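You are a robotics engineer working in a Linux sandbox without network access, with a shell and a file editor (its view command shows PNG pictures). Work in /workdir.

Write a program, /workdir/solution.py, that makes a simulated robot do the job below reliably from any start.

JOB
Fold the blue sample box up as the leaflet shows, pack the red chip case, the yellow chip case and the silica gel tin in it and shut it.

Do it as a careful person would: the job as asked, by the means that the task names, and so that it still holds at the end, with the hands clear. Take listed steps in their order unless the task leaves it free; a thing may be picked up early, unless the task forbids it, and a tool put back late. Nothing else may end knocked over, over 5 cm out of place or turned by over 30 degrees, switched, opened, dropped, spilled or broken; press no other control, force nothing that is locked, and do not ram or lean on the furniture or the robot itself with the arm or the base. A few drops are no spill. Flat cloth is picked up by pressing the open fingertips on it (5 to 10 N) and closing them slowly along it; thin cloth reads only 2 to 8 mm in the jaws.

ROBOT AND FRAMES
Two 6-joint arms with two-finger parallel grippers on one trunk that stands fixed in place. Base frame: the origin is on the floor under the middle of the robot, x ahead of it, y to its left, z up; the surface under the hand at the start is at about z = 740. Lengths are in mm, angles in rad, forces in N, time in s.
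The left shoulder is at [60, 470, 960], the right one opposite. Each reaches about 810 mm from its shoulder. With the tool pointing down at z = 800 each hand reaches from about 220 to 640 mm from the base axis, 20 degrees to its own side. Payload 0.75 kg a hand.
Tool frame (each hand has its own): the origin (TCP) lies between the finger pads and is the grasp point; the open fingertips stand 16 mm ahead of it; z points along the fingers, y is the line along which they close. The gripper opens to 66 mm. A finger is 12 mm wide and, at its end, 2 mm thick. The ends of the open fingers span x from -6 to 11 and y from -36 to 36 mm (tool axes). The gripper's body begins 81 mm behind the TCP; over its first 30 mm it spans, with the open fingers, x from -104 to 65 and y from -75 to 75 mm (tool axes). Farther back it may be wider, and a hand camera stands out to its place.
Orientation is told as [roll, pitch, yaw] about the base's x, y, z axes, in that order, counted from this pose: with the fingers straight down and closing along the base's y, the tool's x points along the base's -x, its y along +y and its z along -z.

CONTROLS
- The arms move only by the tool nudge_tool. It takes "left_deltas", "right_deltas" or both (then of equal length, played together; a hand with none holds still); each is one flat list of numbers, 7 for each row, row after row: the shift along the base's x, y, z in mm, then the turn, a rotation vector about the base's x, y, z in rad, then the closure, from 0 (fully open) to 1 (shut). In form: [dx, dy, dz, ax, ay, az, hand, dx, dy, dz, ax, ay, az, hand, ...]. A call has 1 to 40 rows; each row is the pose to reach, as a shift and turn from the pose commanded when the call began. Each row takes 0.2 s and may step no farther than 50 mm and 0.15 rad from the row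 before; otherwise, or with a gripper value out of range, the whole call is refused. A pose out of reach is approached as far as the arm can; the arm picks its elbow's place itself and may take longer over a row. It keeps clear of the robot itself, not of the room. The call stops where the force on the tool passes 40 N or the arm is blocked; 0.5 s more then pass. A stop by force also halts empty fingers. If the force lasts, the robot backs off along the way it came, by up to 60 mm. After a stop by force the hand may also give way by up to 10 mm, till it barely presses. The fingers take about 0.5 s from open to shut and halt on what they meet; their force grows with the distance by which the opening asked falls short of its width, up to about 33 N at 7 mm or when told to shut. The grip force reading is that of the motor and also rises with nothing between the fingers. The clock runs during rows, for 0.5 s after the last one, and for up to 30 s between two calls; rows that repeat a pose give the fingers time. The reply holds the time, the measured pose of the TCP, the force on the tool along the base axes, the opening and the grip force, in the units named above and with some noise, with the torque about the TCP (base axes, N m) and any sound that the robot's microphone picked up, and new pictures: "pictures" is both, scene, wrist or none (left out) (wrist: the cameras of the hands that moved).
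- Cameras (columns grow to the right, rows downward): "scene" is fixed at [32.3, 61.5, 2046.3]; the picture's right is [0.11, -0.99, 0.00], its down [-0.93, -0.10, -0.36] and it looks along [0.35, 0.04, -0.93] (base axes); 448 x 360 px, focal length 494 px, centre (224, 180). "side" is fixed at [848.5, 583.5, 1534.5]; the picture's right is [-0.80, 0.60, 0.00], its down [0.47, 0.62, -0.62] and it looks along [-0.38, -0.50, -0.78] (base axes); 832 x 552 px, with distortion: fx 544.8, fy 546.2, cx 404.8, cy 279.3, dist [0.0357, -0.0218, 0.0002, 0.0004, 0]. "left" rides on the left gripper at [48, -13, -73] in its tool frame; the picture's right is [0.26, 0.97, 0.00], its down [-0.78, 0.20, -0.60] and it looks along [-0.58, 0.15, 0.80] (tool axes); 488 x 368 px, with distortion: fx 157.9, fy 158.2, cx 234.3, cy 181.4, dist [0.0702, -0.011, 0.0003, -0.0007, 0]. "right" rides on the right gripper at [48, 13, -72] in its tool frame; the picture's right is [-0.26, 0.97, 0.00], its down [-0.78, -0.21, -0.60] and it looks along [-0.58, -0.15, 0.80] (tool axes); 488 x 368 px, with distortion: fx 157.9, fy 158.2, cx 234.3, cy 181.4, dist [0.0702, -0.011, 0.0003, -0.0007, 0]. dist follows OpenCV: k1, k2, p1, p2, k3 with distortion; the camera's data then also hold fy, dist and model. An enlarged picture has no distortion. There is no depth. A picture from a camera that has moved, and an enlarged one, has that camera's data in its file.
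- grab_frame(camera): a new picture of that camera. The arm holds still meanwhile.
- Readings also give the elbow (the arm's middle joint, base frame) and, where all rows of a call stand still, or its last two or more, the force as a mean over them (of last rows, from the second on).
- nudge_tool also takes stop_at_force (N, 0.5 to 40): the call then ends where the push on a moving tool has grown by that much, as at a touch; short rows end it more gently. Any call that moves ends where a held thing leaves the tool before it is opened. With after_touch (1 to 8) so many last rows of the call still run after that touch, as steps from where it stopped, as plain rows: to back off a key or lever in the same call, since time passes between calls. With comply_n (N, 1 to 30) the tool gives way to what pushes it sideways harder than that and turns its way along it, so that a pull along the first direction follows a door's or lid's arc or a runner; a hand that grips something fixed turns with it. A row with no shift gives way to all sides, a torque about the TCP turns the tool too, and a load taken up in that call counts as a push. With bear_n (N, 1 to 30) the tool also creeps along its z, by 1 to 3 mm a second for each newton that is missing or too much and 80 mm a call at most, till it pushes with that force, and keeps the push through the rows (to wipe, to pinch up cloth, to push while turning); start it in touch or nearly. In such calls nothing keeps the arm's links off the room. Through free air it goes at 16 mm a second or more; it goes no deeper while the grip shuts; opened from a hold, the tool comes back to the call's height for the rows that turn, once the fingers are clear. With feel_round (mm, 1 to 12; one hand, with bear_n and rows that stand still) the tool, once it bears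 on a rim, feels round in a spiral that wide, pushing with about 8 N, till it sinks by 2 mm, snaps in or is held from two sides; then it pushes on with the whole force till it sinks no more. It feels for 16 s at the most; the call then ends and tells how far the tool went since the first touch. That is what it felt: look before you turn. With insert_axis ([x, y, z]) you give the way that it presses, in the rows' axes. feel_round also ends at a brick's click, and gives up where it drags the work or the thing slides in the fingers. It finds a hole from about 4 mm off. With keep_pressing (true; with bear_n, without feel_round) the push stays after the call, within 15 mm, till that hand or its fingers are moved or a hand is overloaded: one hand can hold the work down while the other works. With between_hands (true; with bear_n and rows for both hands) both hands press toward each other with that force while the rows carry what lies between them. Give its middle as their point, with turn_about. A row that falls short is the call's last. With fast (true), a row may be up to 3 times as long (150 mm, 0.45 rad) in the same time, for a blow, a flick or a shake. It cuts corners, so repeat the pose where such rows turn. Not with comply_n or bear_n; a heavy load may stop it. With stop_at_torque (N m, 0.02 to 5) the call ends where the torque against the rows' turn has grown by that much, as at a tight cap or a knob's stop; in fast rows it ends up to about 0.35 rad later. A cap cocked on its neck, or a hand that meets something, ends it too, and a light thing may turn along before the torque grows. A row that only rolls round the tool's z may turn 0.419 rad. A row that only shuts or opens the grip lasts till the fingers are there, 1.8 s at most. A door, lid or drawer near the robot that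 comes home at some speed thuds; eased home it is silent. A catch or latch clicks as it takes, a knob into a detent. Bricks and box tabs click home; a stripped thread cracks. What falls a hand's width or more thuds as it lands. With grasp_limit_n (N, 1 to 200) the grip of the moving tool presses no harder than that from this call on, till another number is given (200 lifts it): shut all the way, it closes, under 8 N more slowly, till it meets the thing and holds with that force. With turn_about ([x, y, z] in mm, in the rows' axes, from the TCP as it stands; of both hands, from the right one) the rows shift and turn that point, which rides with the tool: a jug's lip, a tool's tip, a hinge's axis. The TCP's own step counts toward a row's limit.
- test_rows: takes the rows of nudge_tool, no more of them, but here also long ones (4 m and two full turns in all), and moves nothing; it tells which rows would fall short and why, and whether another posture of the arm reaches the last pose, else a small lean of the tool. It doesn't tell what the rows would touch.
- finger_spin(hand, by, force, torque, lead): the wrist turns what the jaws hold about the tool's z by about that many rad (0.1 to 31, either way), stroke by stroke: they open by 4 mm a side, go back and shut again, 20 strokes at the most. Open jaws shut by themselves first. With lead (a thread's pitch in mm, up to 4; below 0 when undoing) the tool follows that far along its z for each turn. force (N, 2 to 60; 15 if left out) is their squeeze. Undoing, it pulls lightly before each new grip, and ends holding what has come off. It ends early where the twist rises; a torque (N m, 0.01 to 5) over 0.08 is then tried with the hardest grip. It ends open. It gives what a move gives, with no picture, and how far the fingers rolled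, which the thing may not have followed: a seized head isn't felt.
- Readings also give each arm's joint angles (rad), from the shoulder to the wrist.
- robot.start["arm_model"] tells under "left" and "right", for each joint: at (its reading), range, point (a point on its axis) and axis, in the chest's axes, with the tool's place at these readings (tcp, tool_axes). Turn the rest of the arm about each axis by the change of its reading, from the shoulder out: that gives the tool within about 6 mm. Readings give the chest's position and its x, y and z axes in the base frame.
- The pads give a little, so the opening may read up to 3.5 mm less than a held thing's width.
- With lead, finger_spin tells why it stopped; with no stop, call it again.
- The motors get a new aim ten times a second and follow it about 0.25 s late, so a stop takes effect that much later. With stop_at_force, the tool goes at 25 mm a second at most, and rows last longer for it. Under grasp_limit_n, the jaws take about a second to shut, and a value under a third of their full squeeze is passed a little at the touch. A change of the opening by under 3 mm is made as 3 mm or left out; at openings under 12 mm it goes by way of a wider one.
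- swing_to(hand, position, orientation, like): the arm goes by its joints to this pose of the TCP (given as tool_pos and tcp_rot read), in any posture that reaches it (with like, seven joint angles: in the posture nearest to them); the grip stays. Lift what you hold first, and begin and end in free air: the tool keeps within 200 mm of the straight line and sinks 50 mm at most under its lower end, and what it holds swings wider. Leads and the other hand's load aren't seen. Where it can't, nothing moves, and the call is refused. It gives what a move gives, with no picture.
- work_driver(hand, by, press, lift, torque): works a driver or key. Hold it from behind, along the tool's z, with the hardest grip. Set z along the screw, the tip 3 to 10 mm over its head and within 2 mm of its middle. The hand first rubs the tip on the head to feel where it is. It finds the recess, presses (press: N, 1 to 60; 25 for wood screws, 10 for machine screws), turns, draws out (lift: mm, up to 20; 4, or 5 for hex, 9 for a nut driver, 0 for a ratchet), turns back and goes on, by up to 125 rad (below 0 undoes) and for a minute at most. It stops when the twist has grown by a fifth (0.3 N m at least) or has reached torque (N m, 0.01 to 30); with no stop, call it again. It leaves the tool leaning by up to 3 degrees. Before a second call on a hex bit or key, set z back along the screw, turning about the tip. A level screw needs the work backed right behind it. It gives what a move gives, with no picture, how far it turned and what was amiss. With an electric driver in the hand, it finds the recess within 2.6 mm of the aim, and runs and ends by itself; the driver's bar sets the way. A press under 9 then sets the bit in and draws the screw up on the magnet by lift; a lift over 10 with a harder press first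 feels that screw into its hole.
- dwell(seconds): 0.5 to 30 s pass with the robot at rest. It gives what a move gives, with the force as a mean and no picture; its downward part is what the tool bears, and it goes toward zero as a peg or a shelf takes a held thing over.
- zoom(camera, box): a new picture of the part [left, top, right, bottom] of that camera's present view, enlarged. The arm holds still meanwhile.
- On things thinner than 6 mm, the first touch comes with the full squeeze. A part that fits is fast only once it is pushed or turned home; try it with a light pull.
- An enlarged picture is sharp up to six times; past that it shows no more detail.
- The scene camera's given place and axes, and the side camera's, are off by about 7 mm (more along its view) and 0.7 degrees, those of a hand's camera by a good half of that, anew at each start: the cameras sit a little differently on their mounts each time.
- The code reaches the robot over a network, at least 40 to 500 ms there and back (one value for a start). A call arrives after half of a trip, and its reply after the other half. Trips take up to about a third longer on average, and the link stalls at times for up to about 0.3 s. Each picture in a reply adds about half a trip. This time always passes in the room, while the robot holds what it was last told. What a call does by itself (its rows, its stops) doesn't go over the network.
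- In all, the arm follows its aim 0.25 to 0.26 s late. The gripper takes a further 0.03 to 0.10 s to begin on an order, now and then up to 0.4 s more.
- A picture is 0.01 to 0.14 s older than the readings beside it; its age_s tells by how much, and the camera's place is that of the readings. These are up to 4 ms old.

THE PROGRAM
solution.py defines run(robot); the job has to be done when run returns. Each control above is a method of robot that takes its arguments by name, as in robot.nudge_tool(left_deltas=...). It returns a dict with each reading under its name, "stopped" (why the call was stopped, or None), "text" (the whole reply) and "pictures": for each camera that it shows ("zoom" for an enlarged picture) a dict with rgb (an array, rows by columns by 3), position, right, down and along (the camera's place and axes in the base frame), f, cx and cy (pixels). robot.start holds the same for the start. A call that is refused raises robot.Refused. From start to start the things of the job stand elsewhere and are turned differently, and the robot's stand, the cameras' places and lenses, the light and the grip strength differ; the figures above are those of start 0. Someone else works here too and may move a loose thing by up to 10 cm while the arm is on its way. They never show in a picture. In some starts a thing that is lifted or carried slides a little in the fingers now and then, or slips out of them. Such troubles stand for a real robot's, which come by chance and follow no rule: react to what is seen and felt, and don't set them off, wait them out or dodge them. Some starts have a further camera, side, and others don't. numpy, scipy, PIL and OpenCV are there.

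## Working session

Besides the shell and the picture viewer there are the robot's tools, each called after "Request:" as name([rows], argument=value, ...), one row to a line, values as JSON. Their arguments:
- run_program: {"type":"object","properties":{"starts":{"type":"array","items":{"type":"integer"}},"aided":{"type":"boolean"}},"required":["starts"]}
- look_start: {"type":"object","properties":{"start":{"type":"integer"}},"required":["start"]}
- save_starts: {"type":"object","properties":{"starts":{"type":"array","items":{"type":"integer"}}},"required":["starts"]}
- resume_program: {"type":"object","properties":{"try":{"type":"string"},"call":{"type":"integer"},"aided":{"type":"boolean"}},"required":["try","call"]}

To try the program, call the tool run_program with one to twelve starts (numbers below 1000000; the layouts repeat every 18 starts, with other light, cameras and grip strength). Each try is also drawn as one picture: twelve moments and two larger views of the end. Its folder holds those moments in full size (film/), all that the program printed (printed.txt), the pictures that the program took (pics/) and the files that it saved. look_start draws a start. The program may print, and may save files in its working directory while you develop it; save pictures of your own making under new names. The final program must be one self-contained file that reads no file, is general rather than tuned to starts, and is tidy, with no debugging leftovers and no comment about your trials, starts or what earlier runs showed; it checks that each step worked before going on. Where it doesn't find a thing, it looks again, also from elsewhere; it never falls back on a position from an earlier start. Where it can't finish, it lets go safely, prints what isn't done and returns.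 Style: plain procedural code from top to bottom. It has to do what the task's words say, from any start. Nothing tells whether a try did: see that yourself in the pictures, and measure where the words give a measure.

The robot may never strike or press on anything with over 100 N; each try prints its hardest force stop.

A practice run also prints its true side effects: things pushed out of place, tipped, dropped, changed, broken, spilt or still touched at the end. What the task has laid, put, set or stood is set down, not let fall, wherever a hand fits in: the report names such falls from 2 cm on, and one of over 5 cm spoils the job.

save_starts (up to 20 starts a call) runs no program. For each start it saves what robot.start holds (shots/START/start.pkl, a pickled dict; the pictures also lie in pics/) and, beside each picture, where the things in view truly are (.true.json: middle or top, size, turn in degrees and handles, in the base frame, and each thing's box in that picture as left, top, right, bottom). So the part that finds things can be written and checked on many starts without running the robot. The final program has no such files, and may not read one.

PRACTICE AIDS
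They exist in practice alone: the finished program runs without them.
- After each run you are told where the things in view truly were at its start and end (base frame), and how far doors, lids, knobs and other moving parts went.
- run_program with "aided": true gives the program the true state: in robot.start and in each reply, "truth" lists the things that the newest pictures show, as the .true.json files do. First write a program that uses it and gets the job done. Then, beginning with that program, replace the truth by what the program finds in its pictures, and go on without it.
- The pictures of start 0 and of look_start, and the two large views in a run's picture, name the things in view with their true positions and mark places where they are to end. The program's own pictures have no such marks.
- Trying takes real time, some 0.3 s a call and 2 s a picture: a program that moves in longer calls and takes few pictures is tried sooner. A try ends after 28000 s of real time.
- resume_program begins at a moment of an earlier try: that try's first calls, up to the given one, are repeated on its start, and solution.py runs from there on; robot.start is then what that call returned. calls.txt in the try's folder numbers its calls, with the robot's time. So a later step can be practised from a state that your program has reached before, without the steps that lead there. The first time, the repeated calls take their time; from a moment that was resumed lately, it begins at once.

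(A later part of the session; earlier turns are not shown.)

```bash
cd /workdir; ls; wc -l src/*.py solution.py; md5sum solution.py; ls runs | tail -15
```

```text
dev
pics
runs
shots
solution.py
src
start0
tools
view
   344 src/p1.py
   415 src/p2.py
   119 src/p3.py
   107 src/p4.py
   488 src/p5.py
   126 src/p6.py
    89 src/p7.py
   154 src/tail.py
  1688 solution.py
  3530 total
fa907c29efb10655cd28a46e2fcefd85  solution.py
062_start15
062_start16
062_start17
063_start16
064_start15
065_start15
066_start16
067_start18
067_start21
067_start26
067_start29
067_start33
068_start21
068_start29
069_start21
```

```bash
cd /workdir; cat src/p1*.py
```

```text
"""Folds the sample box, packs the two chip cases and the silica gel tin in it, and shuts it.

The flat blank serves first as a gauge for the errors of the arms and cameras. After that the job is a list of
steps (STEPS, at the end): each is tried, checked in new pictures against a model of the box, and tried again if
need be. The card springs back, so every crease is bent well past the angle that it has to keep.
Lengths are in mm and forces in N; angles are in rad, but those of folds and of the hands' attitudes in degrees.
"""
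from functools import partial
from itertools import product

import cv2
import numpy as np
from numpy import radians as rad
from scipy.ndimage import map_coordinates
from scipy.spatial import ConvexHull
from scipy.spatial.transform import Rotation

# ---------------------------------------------------------------- basics

HANDS = ("left", "right")
SIGN = {"left": 1.0, "right": -1.0}
TABLE = 740.0
DOWN = np.diag([-1.0, 1.0, -1.0])
UP = np.array([0.0, 0.0, 1.0])
TIP = np.array([3.4, 0.0, 16.0])
OPEN = 66.0
JOINTS = [0, 1, 3, 4, 5, 6]
Q_LOW = np.array([-3.05, -1.81, 0.5, -3.05, -1.83, -3.05])
Q_HIGH = np.array([3.05, 1.22, 3.1, 3.05, 2.19, 3.05])
SAG = np.array([0, 0.00276, 0.0023, 0.006, 0.008, 0])  # rad for each N m of the arm's weight
RUB = np.array([0.002, 0.003, 0.0027, 0.002, 0.003, 0.002])  # rad by which friction holds a joint back
RUB_LOAD = np.array([0, 0.0016, 0.0015, 0, 0, 0])  # more of it for each N m of the arm's weight
CREEP = np.array([0.2, 0.1, 0.25, 0.2, 0.2, 0.2])  # the share of that lag that a resting joint makes up in a row
STIFF = np.array([73.0, 280, 300, 90, 140, 15])  # N m for each rad
S = {}  # all that is known of the robot, the box and the things; see begin()


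class Trouble(Exception):
    """A step has not gone as it should."""


def require(condition, trouble):
    if not condition:
        raise Trouble(trouble)


def unit(v):
    v = np.asarray(v, float)
    return v / np.linalg.norm(v)


def turn(v):
    return cv2.Rodrigues(np.asarray(v, float))[0]


def turn_of(R):
    return Rotation.from_matrix(R).as_rotvec()


def rot_x(a):
    c, s = np.cos(a), np.sin(a)
    return np.array([[1, 0, 0], [0, c, -s], [0, s, c]])


def rot_y(a):
    c, s = np.cos(a), np.sin(a)
    return np.array([[c, 0, s], [0, 1, 0], [-s, 0, c]])


def rot_z(a):
    c, s = np.cos(a), np.sin(a)
    return np.array([[c, -s, 0], [s, c, 0], [0, 0, 1]])


def wrap(a):
    return (a + np.pi) % (2 * np.pi) - np.pi


# ---------------------------------------------------------------- the arms' model

def chain(hand, q):
    """Joint axes, points on them, and the TCP's place and axes."""
    m = SIGN[hand]
    shoulder = np.array([60.0, 470.0 * m, 960.0])
    upper = rot_z(-m * q[0]) @ rot_y(q[1])
    elbow = shoulder + upper @ [59.7, 0, 299.9]
    fore = upper @ rot_y(q[2])
    wrist = elbow + 299.85 * fore[:, 2]
    palm = fore @ rot_z(-m * q[3]) @ rot_y(q[4])
    R = palm @ rot_z(-m * q[5])
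    axes = np.array([-m * UP, upper[:, 1], upper[:, 1], -m * fore[:, 2], palm[:, 1], -m * R[:, 2]])
    points = np.array([shoulder, shoulder, elbow, elbow, wrist, wrist])
    return axes, points, wrist + 199.75 * R[:, 2], R


def torques(axes, points, at, force):
    return (axes * np.cross((at - points) / 1000, force)).sum(1)


def weight_torques(hand, q):
    axes, points, _, R = chain(hand, q)
    shoulder, elbow, wrist = points[1], points[2], points[4]
    masses = [(0.79, 0.25 * shoulder + 0.75 * elbow, 2), (0.73, 0.37 * elbow + 0.63 * wrist, 3),
              (0.7, wrist + R @ [-8, 0, 104], 6)]
    return sum(torques(axes, points, at, -9.81 * kg * UP) * (np.arange(6) < n) for kg, at, n in masses)


def true_pose(hand, q, errors=None, load=None):
    """Where the TCP truly is at these joint readings.
    An arm's errors are: six joint offsets, six joint flexes, the shoulder's shift and lean, the camera's shift and turn."""
    e = S["errors"][hand] if errors is None else errors
    load = weight_torques(hand, q) if load is None else load
    _, points, p, R = chain(hand, q + e[:6] + e[6:12] * load)
    lean = turn([e[15], e[16], 0])
    return points[0] + e[12:15] + lean @ (p - points[0]), lean @ R


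def ideal_joints(hand, p, R):
    """The joints that would put the TCP of an arm without errors here."""
    m = SIGN[hand]
    w = p - 199.75 * R[:, 2] - [60.0, 470.0 * m, 960.0]
    upper, fore, bend = np.hypot(59.7, 299.9), 299.85, np.arctan2(59.7, 299.9)
    heading = np.arctan2(w[1], w[0])
    elbow = np.arccos(np.clip((w @ w - upper ** 2 - fore ** 2) / (2 * upper * fore), -1, 0.99))
    lift = np.arctan2(np.hypot(w[0], w[1]), w[2]) - np.arctan2(fore * np.sin(elbow), upper + fore * np.cos(elbow))
    M = (rot_z(heading) @ rot_y(lift + elbow)).T @ R
    return np.array([-m * heading, lift - bend, elbow + bend, -m * np.arctan2(M[1, 2], M[0, 2]),
                     np.arccos(np.clip(M[2, 2], -1, 1)), -m * np.arctan2(M[2, 1], -M[2, 0])])


def joints_for(hand, tip, R, q, hold=0.0):
    """The joint readings that truly put the fingertips here; hold resists changes of the wrist's joints from q."""
    start, q = q, q.copy()
    damping = np.array([3, 3, 3, hold, 3, hold]) ** 2
    for _ in range(20):
        p, turned = true_pose(hand, q)
        now = p + turned @ TIP
        miss = np.r_[tip - now, 40 * turn_of(R @ turned.T)]
        axes, points, _, _ = chain(hand, q + S["errors"][hand][:6])
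        J = np.hstack([np.cross(axes, now - points), 40 * axes]).T
        H, g = J.T @ J + np.diag(damping) + np.eye(6), J.T @ miss + damping * (start - q) * (hold > 0)
        wanted = q + np.linalg.solve(H, g)
        allowed = np.clip(wanted, Q_LOW, Q_HIGH)
        wall = 1e9 * np.eye(6)[np.abs(wanted - allowed).argmax()] * (wanted != allowed)
        step = np.linalg.solve(H + np.diag(wall), g + wall * (allowed - q))
        q = np.clip(q + step * min(1, 0.4 / (np.abs(step).max() + 1e-9)), Q_LOW, Q_HIGH)
        if np.abs(step).max() < 2e-4:
            break
    return q, np.linalg.norm(miss)


def posture(hand, tip, R):
    """The joints for this pose, with the wrist bent the usual way."""
    return joints_for(hand, tip, R, np.clip(ideal_joints(hand, tip - R @ TIP, R), Q_LOW, Q_HIGH), 2.0)[0]


def reach_with(hand, tip, q):
    """Puts the fingertips here by the first three joints alone."""
    q = q.copy()
    for _ in range(12):
        p, R = true_pose(hand, q)
        axes, points, _, _ = chain(hand, q)
        J = np.cross(axes[:3], p + R @ TIP - points[:3]).T
        step = np.linalg.solve(J.T @ J + 900 * np.eye(3), J.T @ (tip - p - R @ TIP))
        q[:3] = np.clip(q[:3] + step, Q_LOW[:3], Q_HIGH[:3])
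        if np.abs(step).max() < 2e-4:
            break
    return q


# ---------------------------------------------------------------- moving

def read_pose(reply, hand):
    R = Rotation.from_euler("xyz", reply[hand + "_tcp_rot"]).as_matrix() @ DOWN
    return np.array(reply[hand + "_tool_pos"], float), R


def take(reply):
    """Notes a reply's readings, with the joint angles sharpened by the finer reading of the TCP."""
    for hand in HANDS:
        if hand + "_joint angles" in reply:
            q = np.array(reply[hand + "_joint angles"], float)[JOINTS]
            axes, points, p, _ = chain(hand, q)
            J = np.cross(axes, p - points).T
            miss = np.array(reply[hand + "_tool_pos"]) - p
            S["q"][hand] = q + J.T @ np.linalg.solve(J @ J.T + 300 ** 2 * np.eye(3), miss)
            S["gap"][hand] = reply[hand + "_finger_gap"]
    S["clicks"] += str(reply.get("heard")).count("click")
    return reply


def order(control, **arguments):
    try:
        return take(getattr(S["robot"], control)(**arguments))
    except S["robot"].Refused as refusal:
        raise Trouble(f"{control} was refused: {refusal}") from refusal


def tip_now(hand):
    """The true place of the point between the fingertips, and the tool's axes."""
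    p, R = true_pose(hand, S["q"][hand])
    return p + R @ TIP, R


def aim_for(hand, q, way, push):
    """The joint aim that brings the soft, rubbing joints to q, coming this way and pushing so."""
    load = weight_torques(hand, q)
    axes, points, p, R = chain(hand, q)
    return (q - SAG * load + way * (RUB + RUB_LOAD * np.abs(load))
            + torques(axes, points, p + R @ TIP, push) / STIFF)


def anchor(hand):
    """Takes the robot's command to be the one that keeps the hand where it is."""
    S["aim"][hand], S["push"][hand] = chain(hand, aim_for(hand, S["q"][hand], 0, np.zeros(3)))[2:], np.zeros(3)


def send(aims, grips, **options):
    """Plays joint aims (one list a hand) as rows of nudge_tool."""
    hands = list(aims)
    rows = {h: [] for h in hands}
    last = {h: S["aim"][h] for h in hands}
    for k in range(len(aims[hands[0]])):
        legs = {}
        for h in hands:
            (p0, R0), last[h] = last[h], chain(h, aims[h][k])[2:]
            legs[h] = (p0, R0, last[h][0] - p0, turn_of(last[h][1] @ R0.T))
        parts = 1 + int(max(max(np.linalg.norm(leg[2]) / 49, np.linalg.norm(leg[3]) / 0.145) for leg in legs.values()))
        for h, (p0, R0, shift, swing) in legs.items():
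            rows[h] += [(p0 + shift * t, turn(swing * t) @ R0, grips[h][k]) for t in np.arange(1, parts + 1) / parts]
    total = len(rows[hands[0]])
    size = int(np.ceil(total / np.ceil(total / 40)))
    for first in range(0, total, size):
        call, ends = {k: v for k, v in options.items() if k != "pictures" or first + size >= total}, {}
        for h in hands:
            p0, R0 = S["aim"][h]
            flat = []
            for p, R, grip in rows[h][first:first + size]:
                flat += [*(p - p0), *turn_of(R @ R0.T), grip]
            call[h + "_deltas"], ends[h] = [float(v) for v in flat], ((p, R), grip)
        reply = order("nudge_tool", **call)
        for h in hands:
            S["aim"][h], S["grip"][h] = ends[h]
        cut_short = reply["stopped"] or next((key for key in reply if "out of reach" in key), None)
        if cut_short:
            for h in HANDS if reply["stopped"] else hands:
                anchor(h)
                if h in hands and S["grip"][h] < 1:
                    S["grip"][h] = max(1 - S["gap"][h] / OPEN, 0)
            raise Trouble(cut_short)
    return reply


def play(paths, rest=1, **options):
    """Follows paths of (joints, grip, push), one a hand, making up for sag and friction."""
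    count = max(len(path) for path in paths.values())
    aims, grips = {h: [] for h in paths}, {h: [] for h in paths}
    before = {h: (S["q"][h], S["grip"][h], S["push"][h]) for h in paths}
    ways = {h: np.zeros(6) for h in paths}

    def add(states):
        for h, (q, grip, push) in states.items():
            aims[h].append(aim_for(h, q, ways[h], push))
            grips[h].append(grip)
    for k in range(count + rest):
        here = {h: path[min(k, len(path) - 1)] for h, path in paths.items()}
        old = ways
        ways = {h: np.clip((1 - CREEP) * old[h] + (here[h][0] - before[h][0]) / 0.001, -1, 1) for h in paths}
        if any(np.abs(ways[h] - old[h])[:3].max() > 0.9 for h in paths):
            add(before)
        add(here)
        before = here
    ways = {h: np.zeros(6) for h in paths}
    add(before)
    for h in paths:
        p, R = true_pose(h, before[h][0])
        S["goal"][h], S["push"][h] = (p + R @ TIP, R), before[h][2]
    return send(aims, grips, **options)


def to(p, R=None, gap=None, push=(0, 0, 0), step=30, free=False):
    """A way point for the point between the fingertips, step mm a row; a free move turns the wrist joint by joint."""
    return {"p": np.asarray(p, float), "R": R, "gap": gap, "push": np.asarray(push, float), "step": step, "free": free}


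def leg(hand, start, w, least):
    """The joints, grip, push and pose of each row from this start to a way point."""
    q, grip, push, p, R = start
    R1 = R if w["R"] is None else w["R"]
    grip1 = grip if w["gap"] is None else float(np.clip(1 - w["gap"] / OPEN, 0, 1))
    q0, q1 = q, posture(hand, w["p"], R1) if w["free"] else q
    swing, rows = turn_of(R1 @ R.T), []
    n = int(0.99 + max(least, np.linalg.norm(w["p"] - p) / w["step"], np.linalg.norm(swing) / min(0.125, 0.015 * w["step"]),
                       np.abs(q1 - q0).max() / 0.2, np.linalg.norm(w["push"] - push) / 2.5, abs(grip1 - grip) * 3))
    for t in np.arange(1, n + 1) / n:
        pose = p + (w["p"] - p) * t, turn(swing * t) @ R
        if w["free"]:
            q = reach_with(hand, pose[0], np.r_[q[:3], (q0 + (q1 - q0) * t)[3:]])
        else:
            q, miss = joints_for(hand, *pose, q, 8.0)
            require(miss < 15, f"a place is out of the {hand} hand's reach")
        rows.append((q, grip + (grip1 - grip) * t, push + (w["push"] - push) * t, *pose))
    return rows


def move(routes, **options):
    """Takes the hands through their way points; they reach their first, their second and so on together."""
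    paths = {h: [(S["q"][h], S["grip"][h], S["push"][h], *tip_now(h))] for h in routes}
    for k in range(max(len(route) for route in routes.values())):
        going = [h for h in routes if k < len(routes[h])]
        rows = max(len(leg(h, paths[h][-1], routes[h][k], 1)) for h in going)
        for h in going:
            paths[h] += leg(h, paths[h][-1], routes[h][k], rows)
    reply = play({h: [row[:3] for row in path[1:]] for h, path in paths.items()}, **options)
    for h, route in routes.items():
        if route[-1]["free"] and has_missed(h):
            anchor(h)
    return reply


def short_of(hand, way):
    """How far the fingertips have stayed behind their last way point, along this direction."""
    return (S["goal"][hand][0] - tip_now(hand)[0]) @ way


def has_missed(hand):
    (goal, R_goal), (p, R) = S["goal"][hand], tip_now(hand)
    return np.linalg.norm(p - goal) > 3 or np.linalg.norm(turn_of(R @ R_goal.T)) > 0.04


def attitude(heading, tilt, roll):
    """Tool axes: leaning tilt degrees from straight down toward heading, then rolled about the fingers."""
    return rot_z(np.radians(heading)) @ rot_y(-np.radians(tilt)) @ DOWN @ rot_z(np.radians(roll))


def swing(hand, q):
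    """Takes the arm into this posture by its joints."""
    p, R = chain(hand, q)[2:]
    like = np.insert(q, 2, 0.0)
    order("swing_to", hand=hand, position=p.tolist(), like=like.tolist(),
          orientation=Rotation.from_matrix(R @ DOWN).as_euler("xyz").tolist())
    S["aim"][hand], S["push"][hand] = (p, R), np.zeros(3)
```

```bash
cd /workdir; cat src/p2.py
```

```text
# ---------------------------------------------------------------- the box's model
# Box frame: origin under the middle of the floor panel, v toward the lid, z up, and u across,
# from the side of the hand nearer the lid ("-") to that of the hand nearer the front ("+").

CARD = 2.7
SLOTS = np.array([[(27 * s, -78.5, CARD), (63 * s, -78.5, CARD)] for s in (-1, 1)])


def both_halves(half):
    return half + [(-u, v) for u, v in half[::-1]]


def make_panels():
    """name, parent, a point of the crease, the crease's axis, outline in the flat blank."""
    panels = [
        ("floor", None, (0, 0), (1, 0), both_halves([(81.5, -86.6), (81.5, 86.6)])),
        ("front", "floor", (0, -86.6), (-1, 0), both_halves([(81.5, -86.6), (83.1, -92), (83.1, -137.6)])),
        ("top", "front", (0, -137.6), (-1, 0), both_halves([(78.7, -137.6), (78.5, -144.4)])),
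        ("inner", "top", (0, -144.4), (-1, 0),
         both_halves([(78.5, -144.4), (75, -192), (63, -192), (60, -195), (30, -195), (27, -192)])),
        ("back", "floor", (0, 86.6), (1, 0), both_halves([(81.5, 86.6), (81.5, 137.5)])),
        ("lid", "back", (0, 137.5), (1, 0), both_halves([(77.8, 137.5), (77.8, 300.4)])),
        ("flap", "lid", (0, 300.4), (1, 0), both_halves([(72, 300.4), (60.2, 342)]))]
    wing = [(77, 143.8), (85.7, 145.4), (93.5, 150.5), (103, 160.6), (111.7, 174), (120.1, 190.7), (120.1, 276), (77, 293)]
    ear = [(84.8, 83.2), (84.8, 141.5), (120.2, 141.5), (130.6, 121.5), (130.6, 83.2)]
    for s, tag in ((-1, "-"), (1, "+")):
        panels += [
            ("side" + tag, "floor", (81.5 * s, 0), (0, -s),
             [(u * s, v) for u, v in [(81.5, -83.2), (132.7, -83.2), (132.7, 83.2), (81.5, 83.2)]]),
            ("front_ear" + tag, "side" + tag, (0, -83.2), (-1, 0), [(u * s, -v) for u, v in ear]),
            ("back_ear" + tag, "side" + tag, (0, 83.2), (1, 0), [(u * s, v) for u, v in ear]),
            ("wing" + tag, "lid", (77 * s, 0), (0, -s), [(u * s, v) for u, v in wing])]
    return panels


PANELS = make_panels()
PART = {panel[0]: i for i, panel in enumerate(PANELS)}


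def make_blank():
    """The flat blank as a picture of panel numbers, 1 mm a pixel, with the origin at (400, 400)."""
    blank = np.full((801, 801), 99, np.uint8)
    for i, panel in enumerate(PANELS):
        cv2.fillPoly(blank, [np.round(np.array(panel[4])[:, ::-1] + 400).astype(np.int32)], i)
    return blank


BLANK = make_blank()


def panel_at(flat):
    cell = np.clip(np.round(flat[..., :2] + 400), 0, 800).astype(int)
    return BLANK[cell[..., 0], cell[..., 1]]


def make_rim():
    """Points along the panels' outlines: panel, place, outward direction."""
    rim = []
    for i, panel in enumerate(PANELS):
        poly = np.array(panel[4], float)
        sense = np.sign(cv2.contourArea(poly.astype(np.float32), True))
        for a, b in zip(poly, np.roll(poly, -1, 0)):
            length = np.linalg.norm(b - a)
            if length > 7:
                d = (b - a) / length
                for t in np.linspace(1.5, length - 1.5, 2 * max(1, int(length / 6)) + 1)[1::2]:
                    rim.append([i, *(a + d * t), CARD / 2, sense * d[1], -sense * d[0], 0])
    rim = np.array(rim)
    return rim[:, 0].astype(int), rim[:, 1:4], rim[:, 4:7]


RIM_PANEL, RIM_AT, RIM_OUT = make_rim()
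RIM_CUT = panel_at(RIM_AT + 1.5 * RIM_OUT) == 99


def panel_frames(box):
    """box = x, y, yaw and the fold of each panel after the floor; gives each panel's turn and shift."""
    Rs, ts = [rot_z(box[2]) * [S["mirror"], 1, 1]], [np.array([box[0], box[1], TABLE])]
    for i, (_, parent, at, axis, _) in enumerate(PANELS[1:], 1):
        Q = rot_x(axis[0] * box[2 + i]) if axis[0] else rot_y(axis[1] * box[2 + i])
        pivot = np.array([*at, CARD / 2])
        Rs.append(Rs[PART[parent]] @ Q)
        ts.append(ts[PART[parent]] + Rs[PART[parent]] @ (pivot - Q @ pivot))
    return np.array(Rs), np.array(ts)


def placed(frames, panels, flat):
    """Points of the flat blank, carried along by their panels."""
    return np.einsum("nij,nj->ni", frames[0][panels], flat) + frames[1][panels]


def rim_points(box):
    return placed(panel_frames(box), RIM_PANEL, RIM_AT)


def box_hulls(box):
    Rs, ts = panel_frames(box)
    return [np.array([[u, v, CARD / 2] for u, v in panel[4]]) @ R.T + t for panel, R, t in zip(PANELS, Rs, ts)]


def first_hit(frames, eye, points):
    """How far beyond each point the sight line through it first meets the card; below 0 where it is hidden."""
    length = np.linalg.norm(points - eye, axis=1)
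    origins = np.einsum("pi,pij->pj", eye - frames[1], frames[0])[:, None]
    rays = np.einsum("ni,pij->pnj", (points - eye) / length[:, None], frames[0])
    far = (CARD / 2 - origins[..., 2]) / (rays[..., 2] + 1e-9)
    hits = (panel_at(origins + far[..., None] * rays) == np.arange(len(PANELS))[:, None]) & (far > 0)
    return np.where(hits, far, np.inf).min(0) - length


def named(name):
    """The places in the box's state of the folds with this name; without its sign it means both."""
    return [2 + i for part, i in PART.items() if name in (part, part.rstrip("+-"))]


def folds(name):
    return np.degrees(S["box"][named(name)])


def expect(s=0, **angles):
    """Notes how the folds should stand now: on both sides, or on side s alone."""
    for name, angle in angles.items():
        S["box"][named(name + ("", "+", "-")[s])] = rad(angle)


# ---------------------------------------------------------------- the hands' shape and room

def block(xs, ys, zs):
    return np.array(list(product(xs, ys, zs)), float)


FINGER = np.vstack([block((-2, 9), (0, 2), (16,)), block((-27, 28), (3, 23), (-45,)), block((-22, 22), (5, 25), (-81,))])
BODY = {hand: [block((-24, 24), (-75, 75), (-81, -115)), block((20, 63), np.array([-13, 13]) - 13 * SIGN[hand], (-64, -92)),
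               block((-106, -20), (-22, 22), (-84, -135)), block((-30, 30), (-30, 30), (-115, -220))] for hand in HANDS}
FINGER_FACES = ConvexHull(FINGER).equations
BODY_FACES = {hand: [ConvexHull(piece).equations for piece in BODY[hand]] for hand in HANDS}
STAND = block((100, 140, 180), np.arange(-650, 651, 15), (770, 835))


def arm_hulls(hand, q, gap):
    """Convex pieces of the gripper, the two fingers first, and of the arm."""
    p, R = true_pose(hand, q)
    pieces = [(FINGER + [0, gap / 2, 0]) * [1, s, 1] for s in (1, -1)] + BODY[hand]
    points = chain(hand, q + S["errors"][hand][:6])[1] + S["errors"][hand][12:15]
    cube = block((-28, 28), (-28, 28), (-28, 28))
    return [piece @ R.T + p for piece in pieces] + [np.vstack([cube + points[2], cube + points[4]]),
                                                    np.vstack([1.5 * cube + points[1], 1.5 * cube + points[2]])]


def ease(hand, tip, R, near=STAND[:1], gap=None):
    """The least margin of a pose to the arm's limits and to these points; with a gap, the fingers count too."""
    p = tip - R @ TIP
    q = np.degrees(ideal_joints(hand, p, R))
    stretch = np.linalg.norm(p - 199.75 * R[:, 2] - [60, 470 * SIGN[hand], 960])
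    least = min((600 - stretch) / 1.5, 1.5 * (q[4] - 10), 2 * (122 - q[4]), 172 - np.abs(q[[2, 3, 5]]).max(),
                2 * (68 - q[1]), (np.vstack(BODY[hand]) @ R[2]).min() + p[2] - TABLE)
    if least < -10:
        return least
    local = (np.vstack([STAND, near]) - p) @ R
    local = local[np.linalg.norm(local, axis=1) < 260]
    rooms = [(local, faces, 0) for faces in BODY_FACES[hand]]
    if gap is not None:
        rooms.append((np.column_stack([local[:, 0], np.abs(local[:, 1]) - gap / 2, local[:, 2]]), FINGER_FACES, 8))
    return min([least] + [(points @ faces[:, :3].T + faces[:, 3]).max(1).min(initial=99) + extra
                          for points, faces, extra in rooms])


# ---------------------------------------------------------------- pictures

def make_view(name, picture):
    """A picture without distortion, with all that is needed to place its camera."""
    rgb, f = picture["rgb"], picture["f"]
    if "dist" in picture:
        K = np.array([[f, 0, picture["cx"] - 0.5], [0, picture.get("fy", f), picture["cy"] - 0.5], [0, 0, 1]])
        ideal = K.copy()
        ideal[1, 1] = f
        maps = cv2.initUndistortRectifyMap(K, np.asarray(picture["dist"], float), None, ideal,
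                                           rgb.shape[1::-1], cv2.CV_32FC1)
        rgb = cv2.remap(rgb, *maps, cv2.INTER_CUBIC)
    U, _, V = np.linalg.svd(np.column_stack([picture[k] for k in ("right", "down", "along")]))
    rgb = cv2.GaussianBlur(rgb.astype(np.float32), (0, 0), 0.7)
    return {"name": name, "rgb": rgb, "blue": rgb[..., 2] - rgb[..., 0], "bright": rgb.mean(2),
            "f": f, "centre": np.array([picture["cx"], picture["cy"]]) - 0.5,
            "read": (np.array(picture["position"], float), U @ V), "q": dict(S["q"]), "gap": dict(S["gap"]),
            "load": weight_torques(name, S["q"][name]) if name in HANDS else None}


def views_of(reply):
    return [make_view(name, picture) for name, picture in reply["pictures"].items()]


def scene():
    return make_view("scene", order("grab_frame", camera="scene")["pictures"]["scene"])


def scene_around(points, margin):
    """An enlarged picture of the scene camera that holds these points."""
    wide = S["wide"]
    camera = camera_of(wide)
    px = project(wide, camera, points)
    pad = margin * wide["f"] / np.linalg.norm(np.mean(points, 0) - camera[0])
    size = np.array(wide["rgb"].shape[1::-1], float)
    low = np.clip(px.min(0) - pad, 0, size - 40)
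    high = np.clip(px.max(0) + pad, low + 40, size)
    reply = order("zoom", camera="scene", box=[float(v) for v in (*low, *high)])
    return make_view("scene", reply["pictures"]["zoom"])


def camera_of(view, errors=None):
    """The camera's true place and axes."""
    name, (at, axes) = view["name"], view["read"]
    e = S["errors"][name] if errors is None else errors
    if name not in HANDS:
        return at + e[:3], turn(e[3:]) @ axes
    p0, R0 = chain(name, view["q"][name])[2:]
    p, R = true_pose(name, view["q"][name], e, view["load"])
    return p + R @ (R0.T @ (at - p0) + e[17:20]), R @ turn(e[20:23]) @ R0.T @ axes


def project(view, camera, points):
    local = (np.atleast_2d(points) - camera[0]) @ camera[1]
    return view["centre"] + view["f"] * local[:, :2] / np.maximum(local[:, 2:], 1e-3)


def square(size):
    return np.ones((size, size), np.uint8)


def robot_mask(view, camera):
    """The pixels that the arms may cover."""
    mask, near = np.zeros(view["rgb"].shape[:2], np.uint8), 12.0
    for hand in HANDS:
        hulls = arm_hulls(hand, view["q"][hand], view["gap"][hand])
        for hull in hulls[:2] if hand == view["name"] else hulls:
            local = (hull - camera[0]) @ camera[1]
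            ahead, behind = local[local[:, 2] >= near], local[local[:, 2] < near]
            local = np.array(list(ahead) + [a + (b - a) * (a[2] - near) / (a[2] - b[2]) for a in ahead for b in behind])
            if len(local) > 2:
                px = np.round(view["centre"] + view["f"] * local[:, :2] / local[:, 2:]).astype(np.int32)
                cv2.fillPoly(mask, [cv2.convexHull(px)], 1)
    return cv2.dilate(mask, square(5))


def sample(image, px, fill=0.0, order=1):
    return map_coordinates(image, [px[..., 1], px[..., 0]], order=order, cval=fill)


def is_blue(blue, bright):
    return blue > 12 + 0.12 * bright


def plan_of(view, image, xs, ys, z=TABLE):
    """The picture as it lies on a level plane: rows along x, columns along y."""
    X, Y = np.meshgrid(xs, ys, indexing="ij")
    px = project(view, camera_of(view), np.column_stack([X.ravel(), Y.ravel(), np.full(X.size, z)]))
    px = np.clip(px, -99, 9999).reshape(*X.shape, 2).astype(np.float32)
    return cv2.remap(image, px[..., 0], px[..., 1], cv2.INTER_LINEAR)


# ---------------------------------------------------------------- finding the box

def model_edges(view, camera, box, inner):
    """Where the box's blue should end in a view: at its outline and, if inner, at the brown cut edges within it."""
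    frames = panel_frames(box)
    world, face = placed(frames, RIM_PANEL, RIM_AT), frames[0][RIM_PANEL][:, :, 2]
    out = np.einsum("nij,nj->ni", frames[0][RIM_PANEL], RIM_OUT)
    depth = (world - camera[0]) @ camera[1][:, 2]
    pixel, along = np.maximum(depth, 20) / view["f"], np.cross(out, face)
    across = np.cross(along, world - camera[0])
    sight = np.linalg.norm(across, axis=1) / np.linalg.norm(world - camera[0], axis=1)
    across /= np.linalg.norm(across, axis=1)[:, None] + 1e-9
    cut = RIM_CUT & (((camera[0] - world) * out).sum(1) > 0)
    slant, spread = (face * across).sum(1), (out * across).sum(1)
    seen = (depth > 20) & (sight > 0.4) & (first_hit(frames, camera[0], world + 0.8 * out) > -4)
    found = []
    for way in (1, -1):
        side = np.where(cut, -1, 1) * way * np.sign(slant)
        corner = world + face * (side * CARD / 2)[:, None]

        def card(mm):
            return np.isfinite(first_hit(frames, camera[0], corner + across * (way * mm)[:, None]))
        outline = (way * spread > 0.12) & ~card(1 + 2 * pixel) & ~card(3.5 + 3 * pixel)
        stripe = inner & cut & (CARD * np.abs(slant) > 1.8 * pixel) & card(-1.5 - pixel)
        for i in np.flatnonzero(seen & (outline | stripe)):
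            found.append([RIM_PANEL[i], *(RIM_AT[i] + [0, 0, side[i] * CARD / 2]),
                          *corner[i], *along[i], *(way * across[i]), outline[i]])
    found = np.array(found).reshape(-1, 14)
    px = project(view, camera, found[:, 4:7])
    normal = (project(view, camera, found[:, 4:7] + found[:, 7:10]) - px)[:, ::-1] * [1, -1]
    normal *= np.sign(((project(view, camera, found[:, 4:7] + found[:, 10:13]) - px) * normal).sum(1))[:, None]
    normal /= np.linalg.norm(normal, axis=1)[:, None] + 1e-9
    return found[:, 0].astype(int), found[:, 1:4], px, normal, found[:, 13] > 0


def find_edges(view, camera, box, reach):
    """Matches the model's edges with the places where the picture's blue ends, within reach pixels."""
    panel, flat, px, normal, outline = model_edges(view, camera, box, reach <= 8)
    steps = np.arange(-reach - 3, reach + 3.01, 0.5)
    line = px[:, None] + steps[None, :, None] * normal[:, None]
    blue, bright = sample(view["blue"], line), sample(view["bright"], line)
    hidden = sample(robot_mask(view, camera), line, 1, 0)
    beyond = np.where(outline[:, None], blue[:, 12:], np.minimum(blue[:, 9:-3], blue[:, 11:-1]))
    good = (is_blue(blue[:, :-12], bright[:, :-12]) & (beyond < 0.45 * blue[:, :-12])
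            & (bright[:, 12:] > 0.45 * bright[:, :-12]) & (hidden[:, 12:] + hidden[:, :-12] == 0))
    drop = np.where(good, blue[:, 4:-8] - blue[:, 8:-4], 0)
    best, rows = (drop * (1 - 0.5 * np.abs(steps[6:-6]) / reach)).argmax(1), np.arange(len(px))
    found = (drop[rows, best] > 6) & (best > 0) & (best < drop.shape[1] - 1)
    near = np.clip(best[:, None] + np.arange(-3, 4), 0, drop.shape[1] - 1)
    weight = np.maximum(drop[rows[:, None], near] - 0.5 * drop[rows, best][:, None], 0) + 1e-9
    shift = (weight * steps[6:-6][near]).sum(1) / weight.sum(1)
    return {"panel": panel[found], "flat": flat[found], "normal": normal[found],
            "px": (px + shift[:, None] * normal)[found], "sought": np.count_nonzero(hidden[:, len(steps) // 2] == 0)}


def fit_edges(views, start, spread, unpack, reaches):
    """Robust least squares over the values that unpack(view, x) turns into a camera and a box.
    Also gives the share of the edge points in sight that the fit meets."""
    x = start.copy()
    for reach in reaches:
        edges, slopes = [find_edges(view, *unpack(view, x), reach) for view in views], []
        for view, e in zip(views, edges):
            def misses(y):
                camera, box = unpack(view, y)
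                px = project(view, camera, placed(panel_frames(box), e["panel"], e["flat"]))
                return ((px - e["px"]) * e["normal"]).sum(1)
            r = misses(x)
            J = np.zeros((len(r), len(x)))
            for i in view["uses"][spread[view["uses"]] > 0]:
                J[:, i] = (misses(x + 0.01 * spread * (np.arange(len(x)) == i)) - r) / 0.01
            slopes.append((r, J))
        r, J = np.concatenate([s[0] for s in slopes]), np.vstack([s[1] for s in slopes])
        prior = np.divide(x - start, spread, out=np.zeros(len(x)), where=spread > 0)
        step = np.zeros(len(x))
        for _ in range(6):
            w = 1 / (1 + ((r + J @ step) / (0.3 * reach)) ** 2) / (0.5 * reach) ** 2
            step = -np.linalg.solve(J.T @ (J * w[:, None]) + np.eye(len(x)), J.T @ (w * r) + prior)
        x += step * spread
    met = np.count_nonzero(np.abs(r + J @ step) < 1.3)
    return x, met / max(sum(e["sought"] for e in edges), 1)


def search_box(view, box):
    """Tries all places and turns of the box, folded as given, on the blue of a view from above."""
    cell, half = 4.0, 95
    xs, ys = np.arange(230 - half * cell, 680 + half * cell, cell), np.arange(-400 - half * cell, 400 + half * cell, cell)
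    clear = robot_mask(view, camera_of(view)) == 0
    score = np.where(is_blue(view["blue"], view["bright"]), 1, -1).astype(np.float32) * clear
    plan, eye, best = plan_of(view, score, xs, ys), camera_of(view)[0] - [420, 0, TABLE], (-np.inf, box)
    for yaw in rad(np.arange(0, 360, 3)):
        shape = np.zeros((2 * half + 1,) * 2, np.uint8)
        for hull in box_hulls(np.r_[0, 0, yaw, box[3:]]):
            shadow = eye + (hull - [0, 0, TABLE] - eye) * eye[2] / (eye[2] + TABLE - hull[:, 2:])
            cv2.fillPoly(shape, [np.round(shadow[:, 1::-1] / cell + half).astype(np.int32)], 1)
        pattern = 2.0 * shape - cv2.dilate(shape, square(11))
        match = cv2.matchTemplate(plan, pattern.astype(np.float32), cv2.TM_CCORR) / np.abs(pattern).sum()
        i, j = np.unravel_index(match.argmax(), match.shape)
        if match[i, j] > best[0]:
            best = (match[i, j], np.r_[xs[i + half], ys[j + half], yaw, box[3:]])
    return best[1]


def likeness(view):
    """Gives a measure of how well a state of the box explains a view's blue and the brown cut edges within it."""
    camera = camera_of(view)
    tint = view["blue"] / (view["bright"] + 15)
    filled = cv2.morphologyEx(tint, cv2.MORPH_CLOSE, square(9))
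    clear = (robot_mask(view, camera) == 0) & (view["bright"] > 6)
    area = (np.where(cv2.dilate(filled, square(3)) > 0.3, 1, -1) * clear).astype(np.float32)
    stripes = cv2.GaussianBlur(np.clip((np.minimum(filled, 0.6 * filled) - tint - 0.08) / 0.3, 0, 1) * clear, (0, 0), 1.5)

    def pixels(points):
        return [np.round(8 * np.clip(project(view, camera, points), -999, 999)).astype(np.int32)]

    def measure(hulls, slots):
        drawn = np.zeros(area.shape, np.uint8)
        for hull in sorted(hulls, key=lambda hull: -np.linalg.norm(hull.mean(0) - camera[0])):
            cv2.fillPoly(drawn, pixels(hull), 1, shift=3)
            cv2.polylines(drawn, pixels(hull), True, 2, 2, shift=3)
        for slot in slots:
            cv2.polylines(drawn, pixels(slot), False, 2, 6, shift=3)
        return area[drawn > 0].sum() + 6 * stripes[drawn == 2].sum()
    return measure


def search_folds(views, guess, loose):
    """Tries all angles of the loose folds, one by one, and small shifts of the whole box."""
    measures, each = [likeness(view) for view in views], np.eye(len(guess))
    angles, most = rad(np.arange(-36, 101, 4)), rad([92 if panel[0] == "back" else 110 for panel in PANELS[1:]])

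    def score(box):
        hulls, slots = box_hulls(box), SLOTS @ rot_z(box[2]).T + [*box[:2], TABLE]
        return (sum(measure(hulls, slots) for measure in measures) - 100 * np.minimum(np.abs(box - guess)[3:], 0.5).sum()
                - 1e5 * np.maximum(box[3:] - most, 0).sum())
    box = guess
    for _ in range(3):
        for i in loose:
            ways = [each[i]] + [each[i] - each[j] for j in loose if PANELS[j - 2][1] == PANELS[i - 2][0]]
            box = max([box] + [box + (angle - box[i]) * way for angle in angles for way in ways], key=score)
        for way in (3 * each[0], 3 * each[1], 0.02 * each[2]):
            box = max((box + k * way for k in range(-6, 7)), key=score)
    return box


def fit_all(views, box, box_spread, spreads, reaches):
    """Fits the box and, as far as their spreads let them, the errors of the cameras and arms."""
    ends = np.cumsum([len(box)] + [len(s) for s in spreads.values()])
    span = {name: slice(a, b) for name, a, b in zip(spreads, ends, ends[1:])}
    for view in views:
        view["uses"] = np.r_[0:len(box), span[view["name"]]]
    x, agreement = fit_edges(views, np.concatenate([box] + [S["errors"][name] for name in spreads]),
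                             np.concatenate([box_spread, *spreads.values()]),
                             lambda view, x: (camera_of(view, x[span[view["name"]]]), x[:len(box)]), reaches)
    return x[:len(box)], {name: x[span[name]] for name in spreads}, agreement
```

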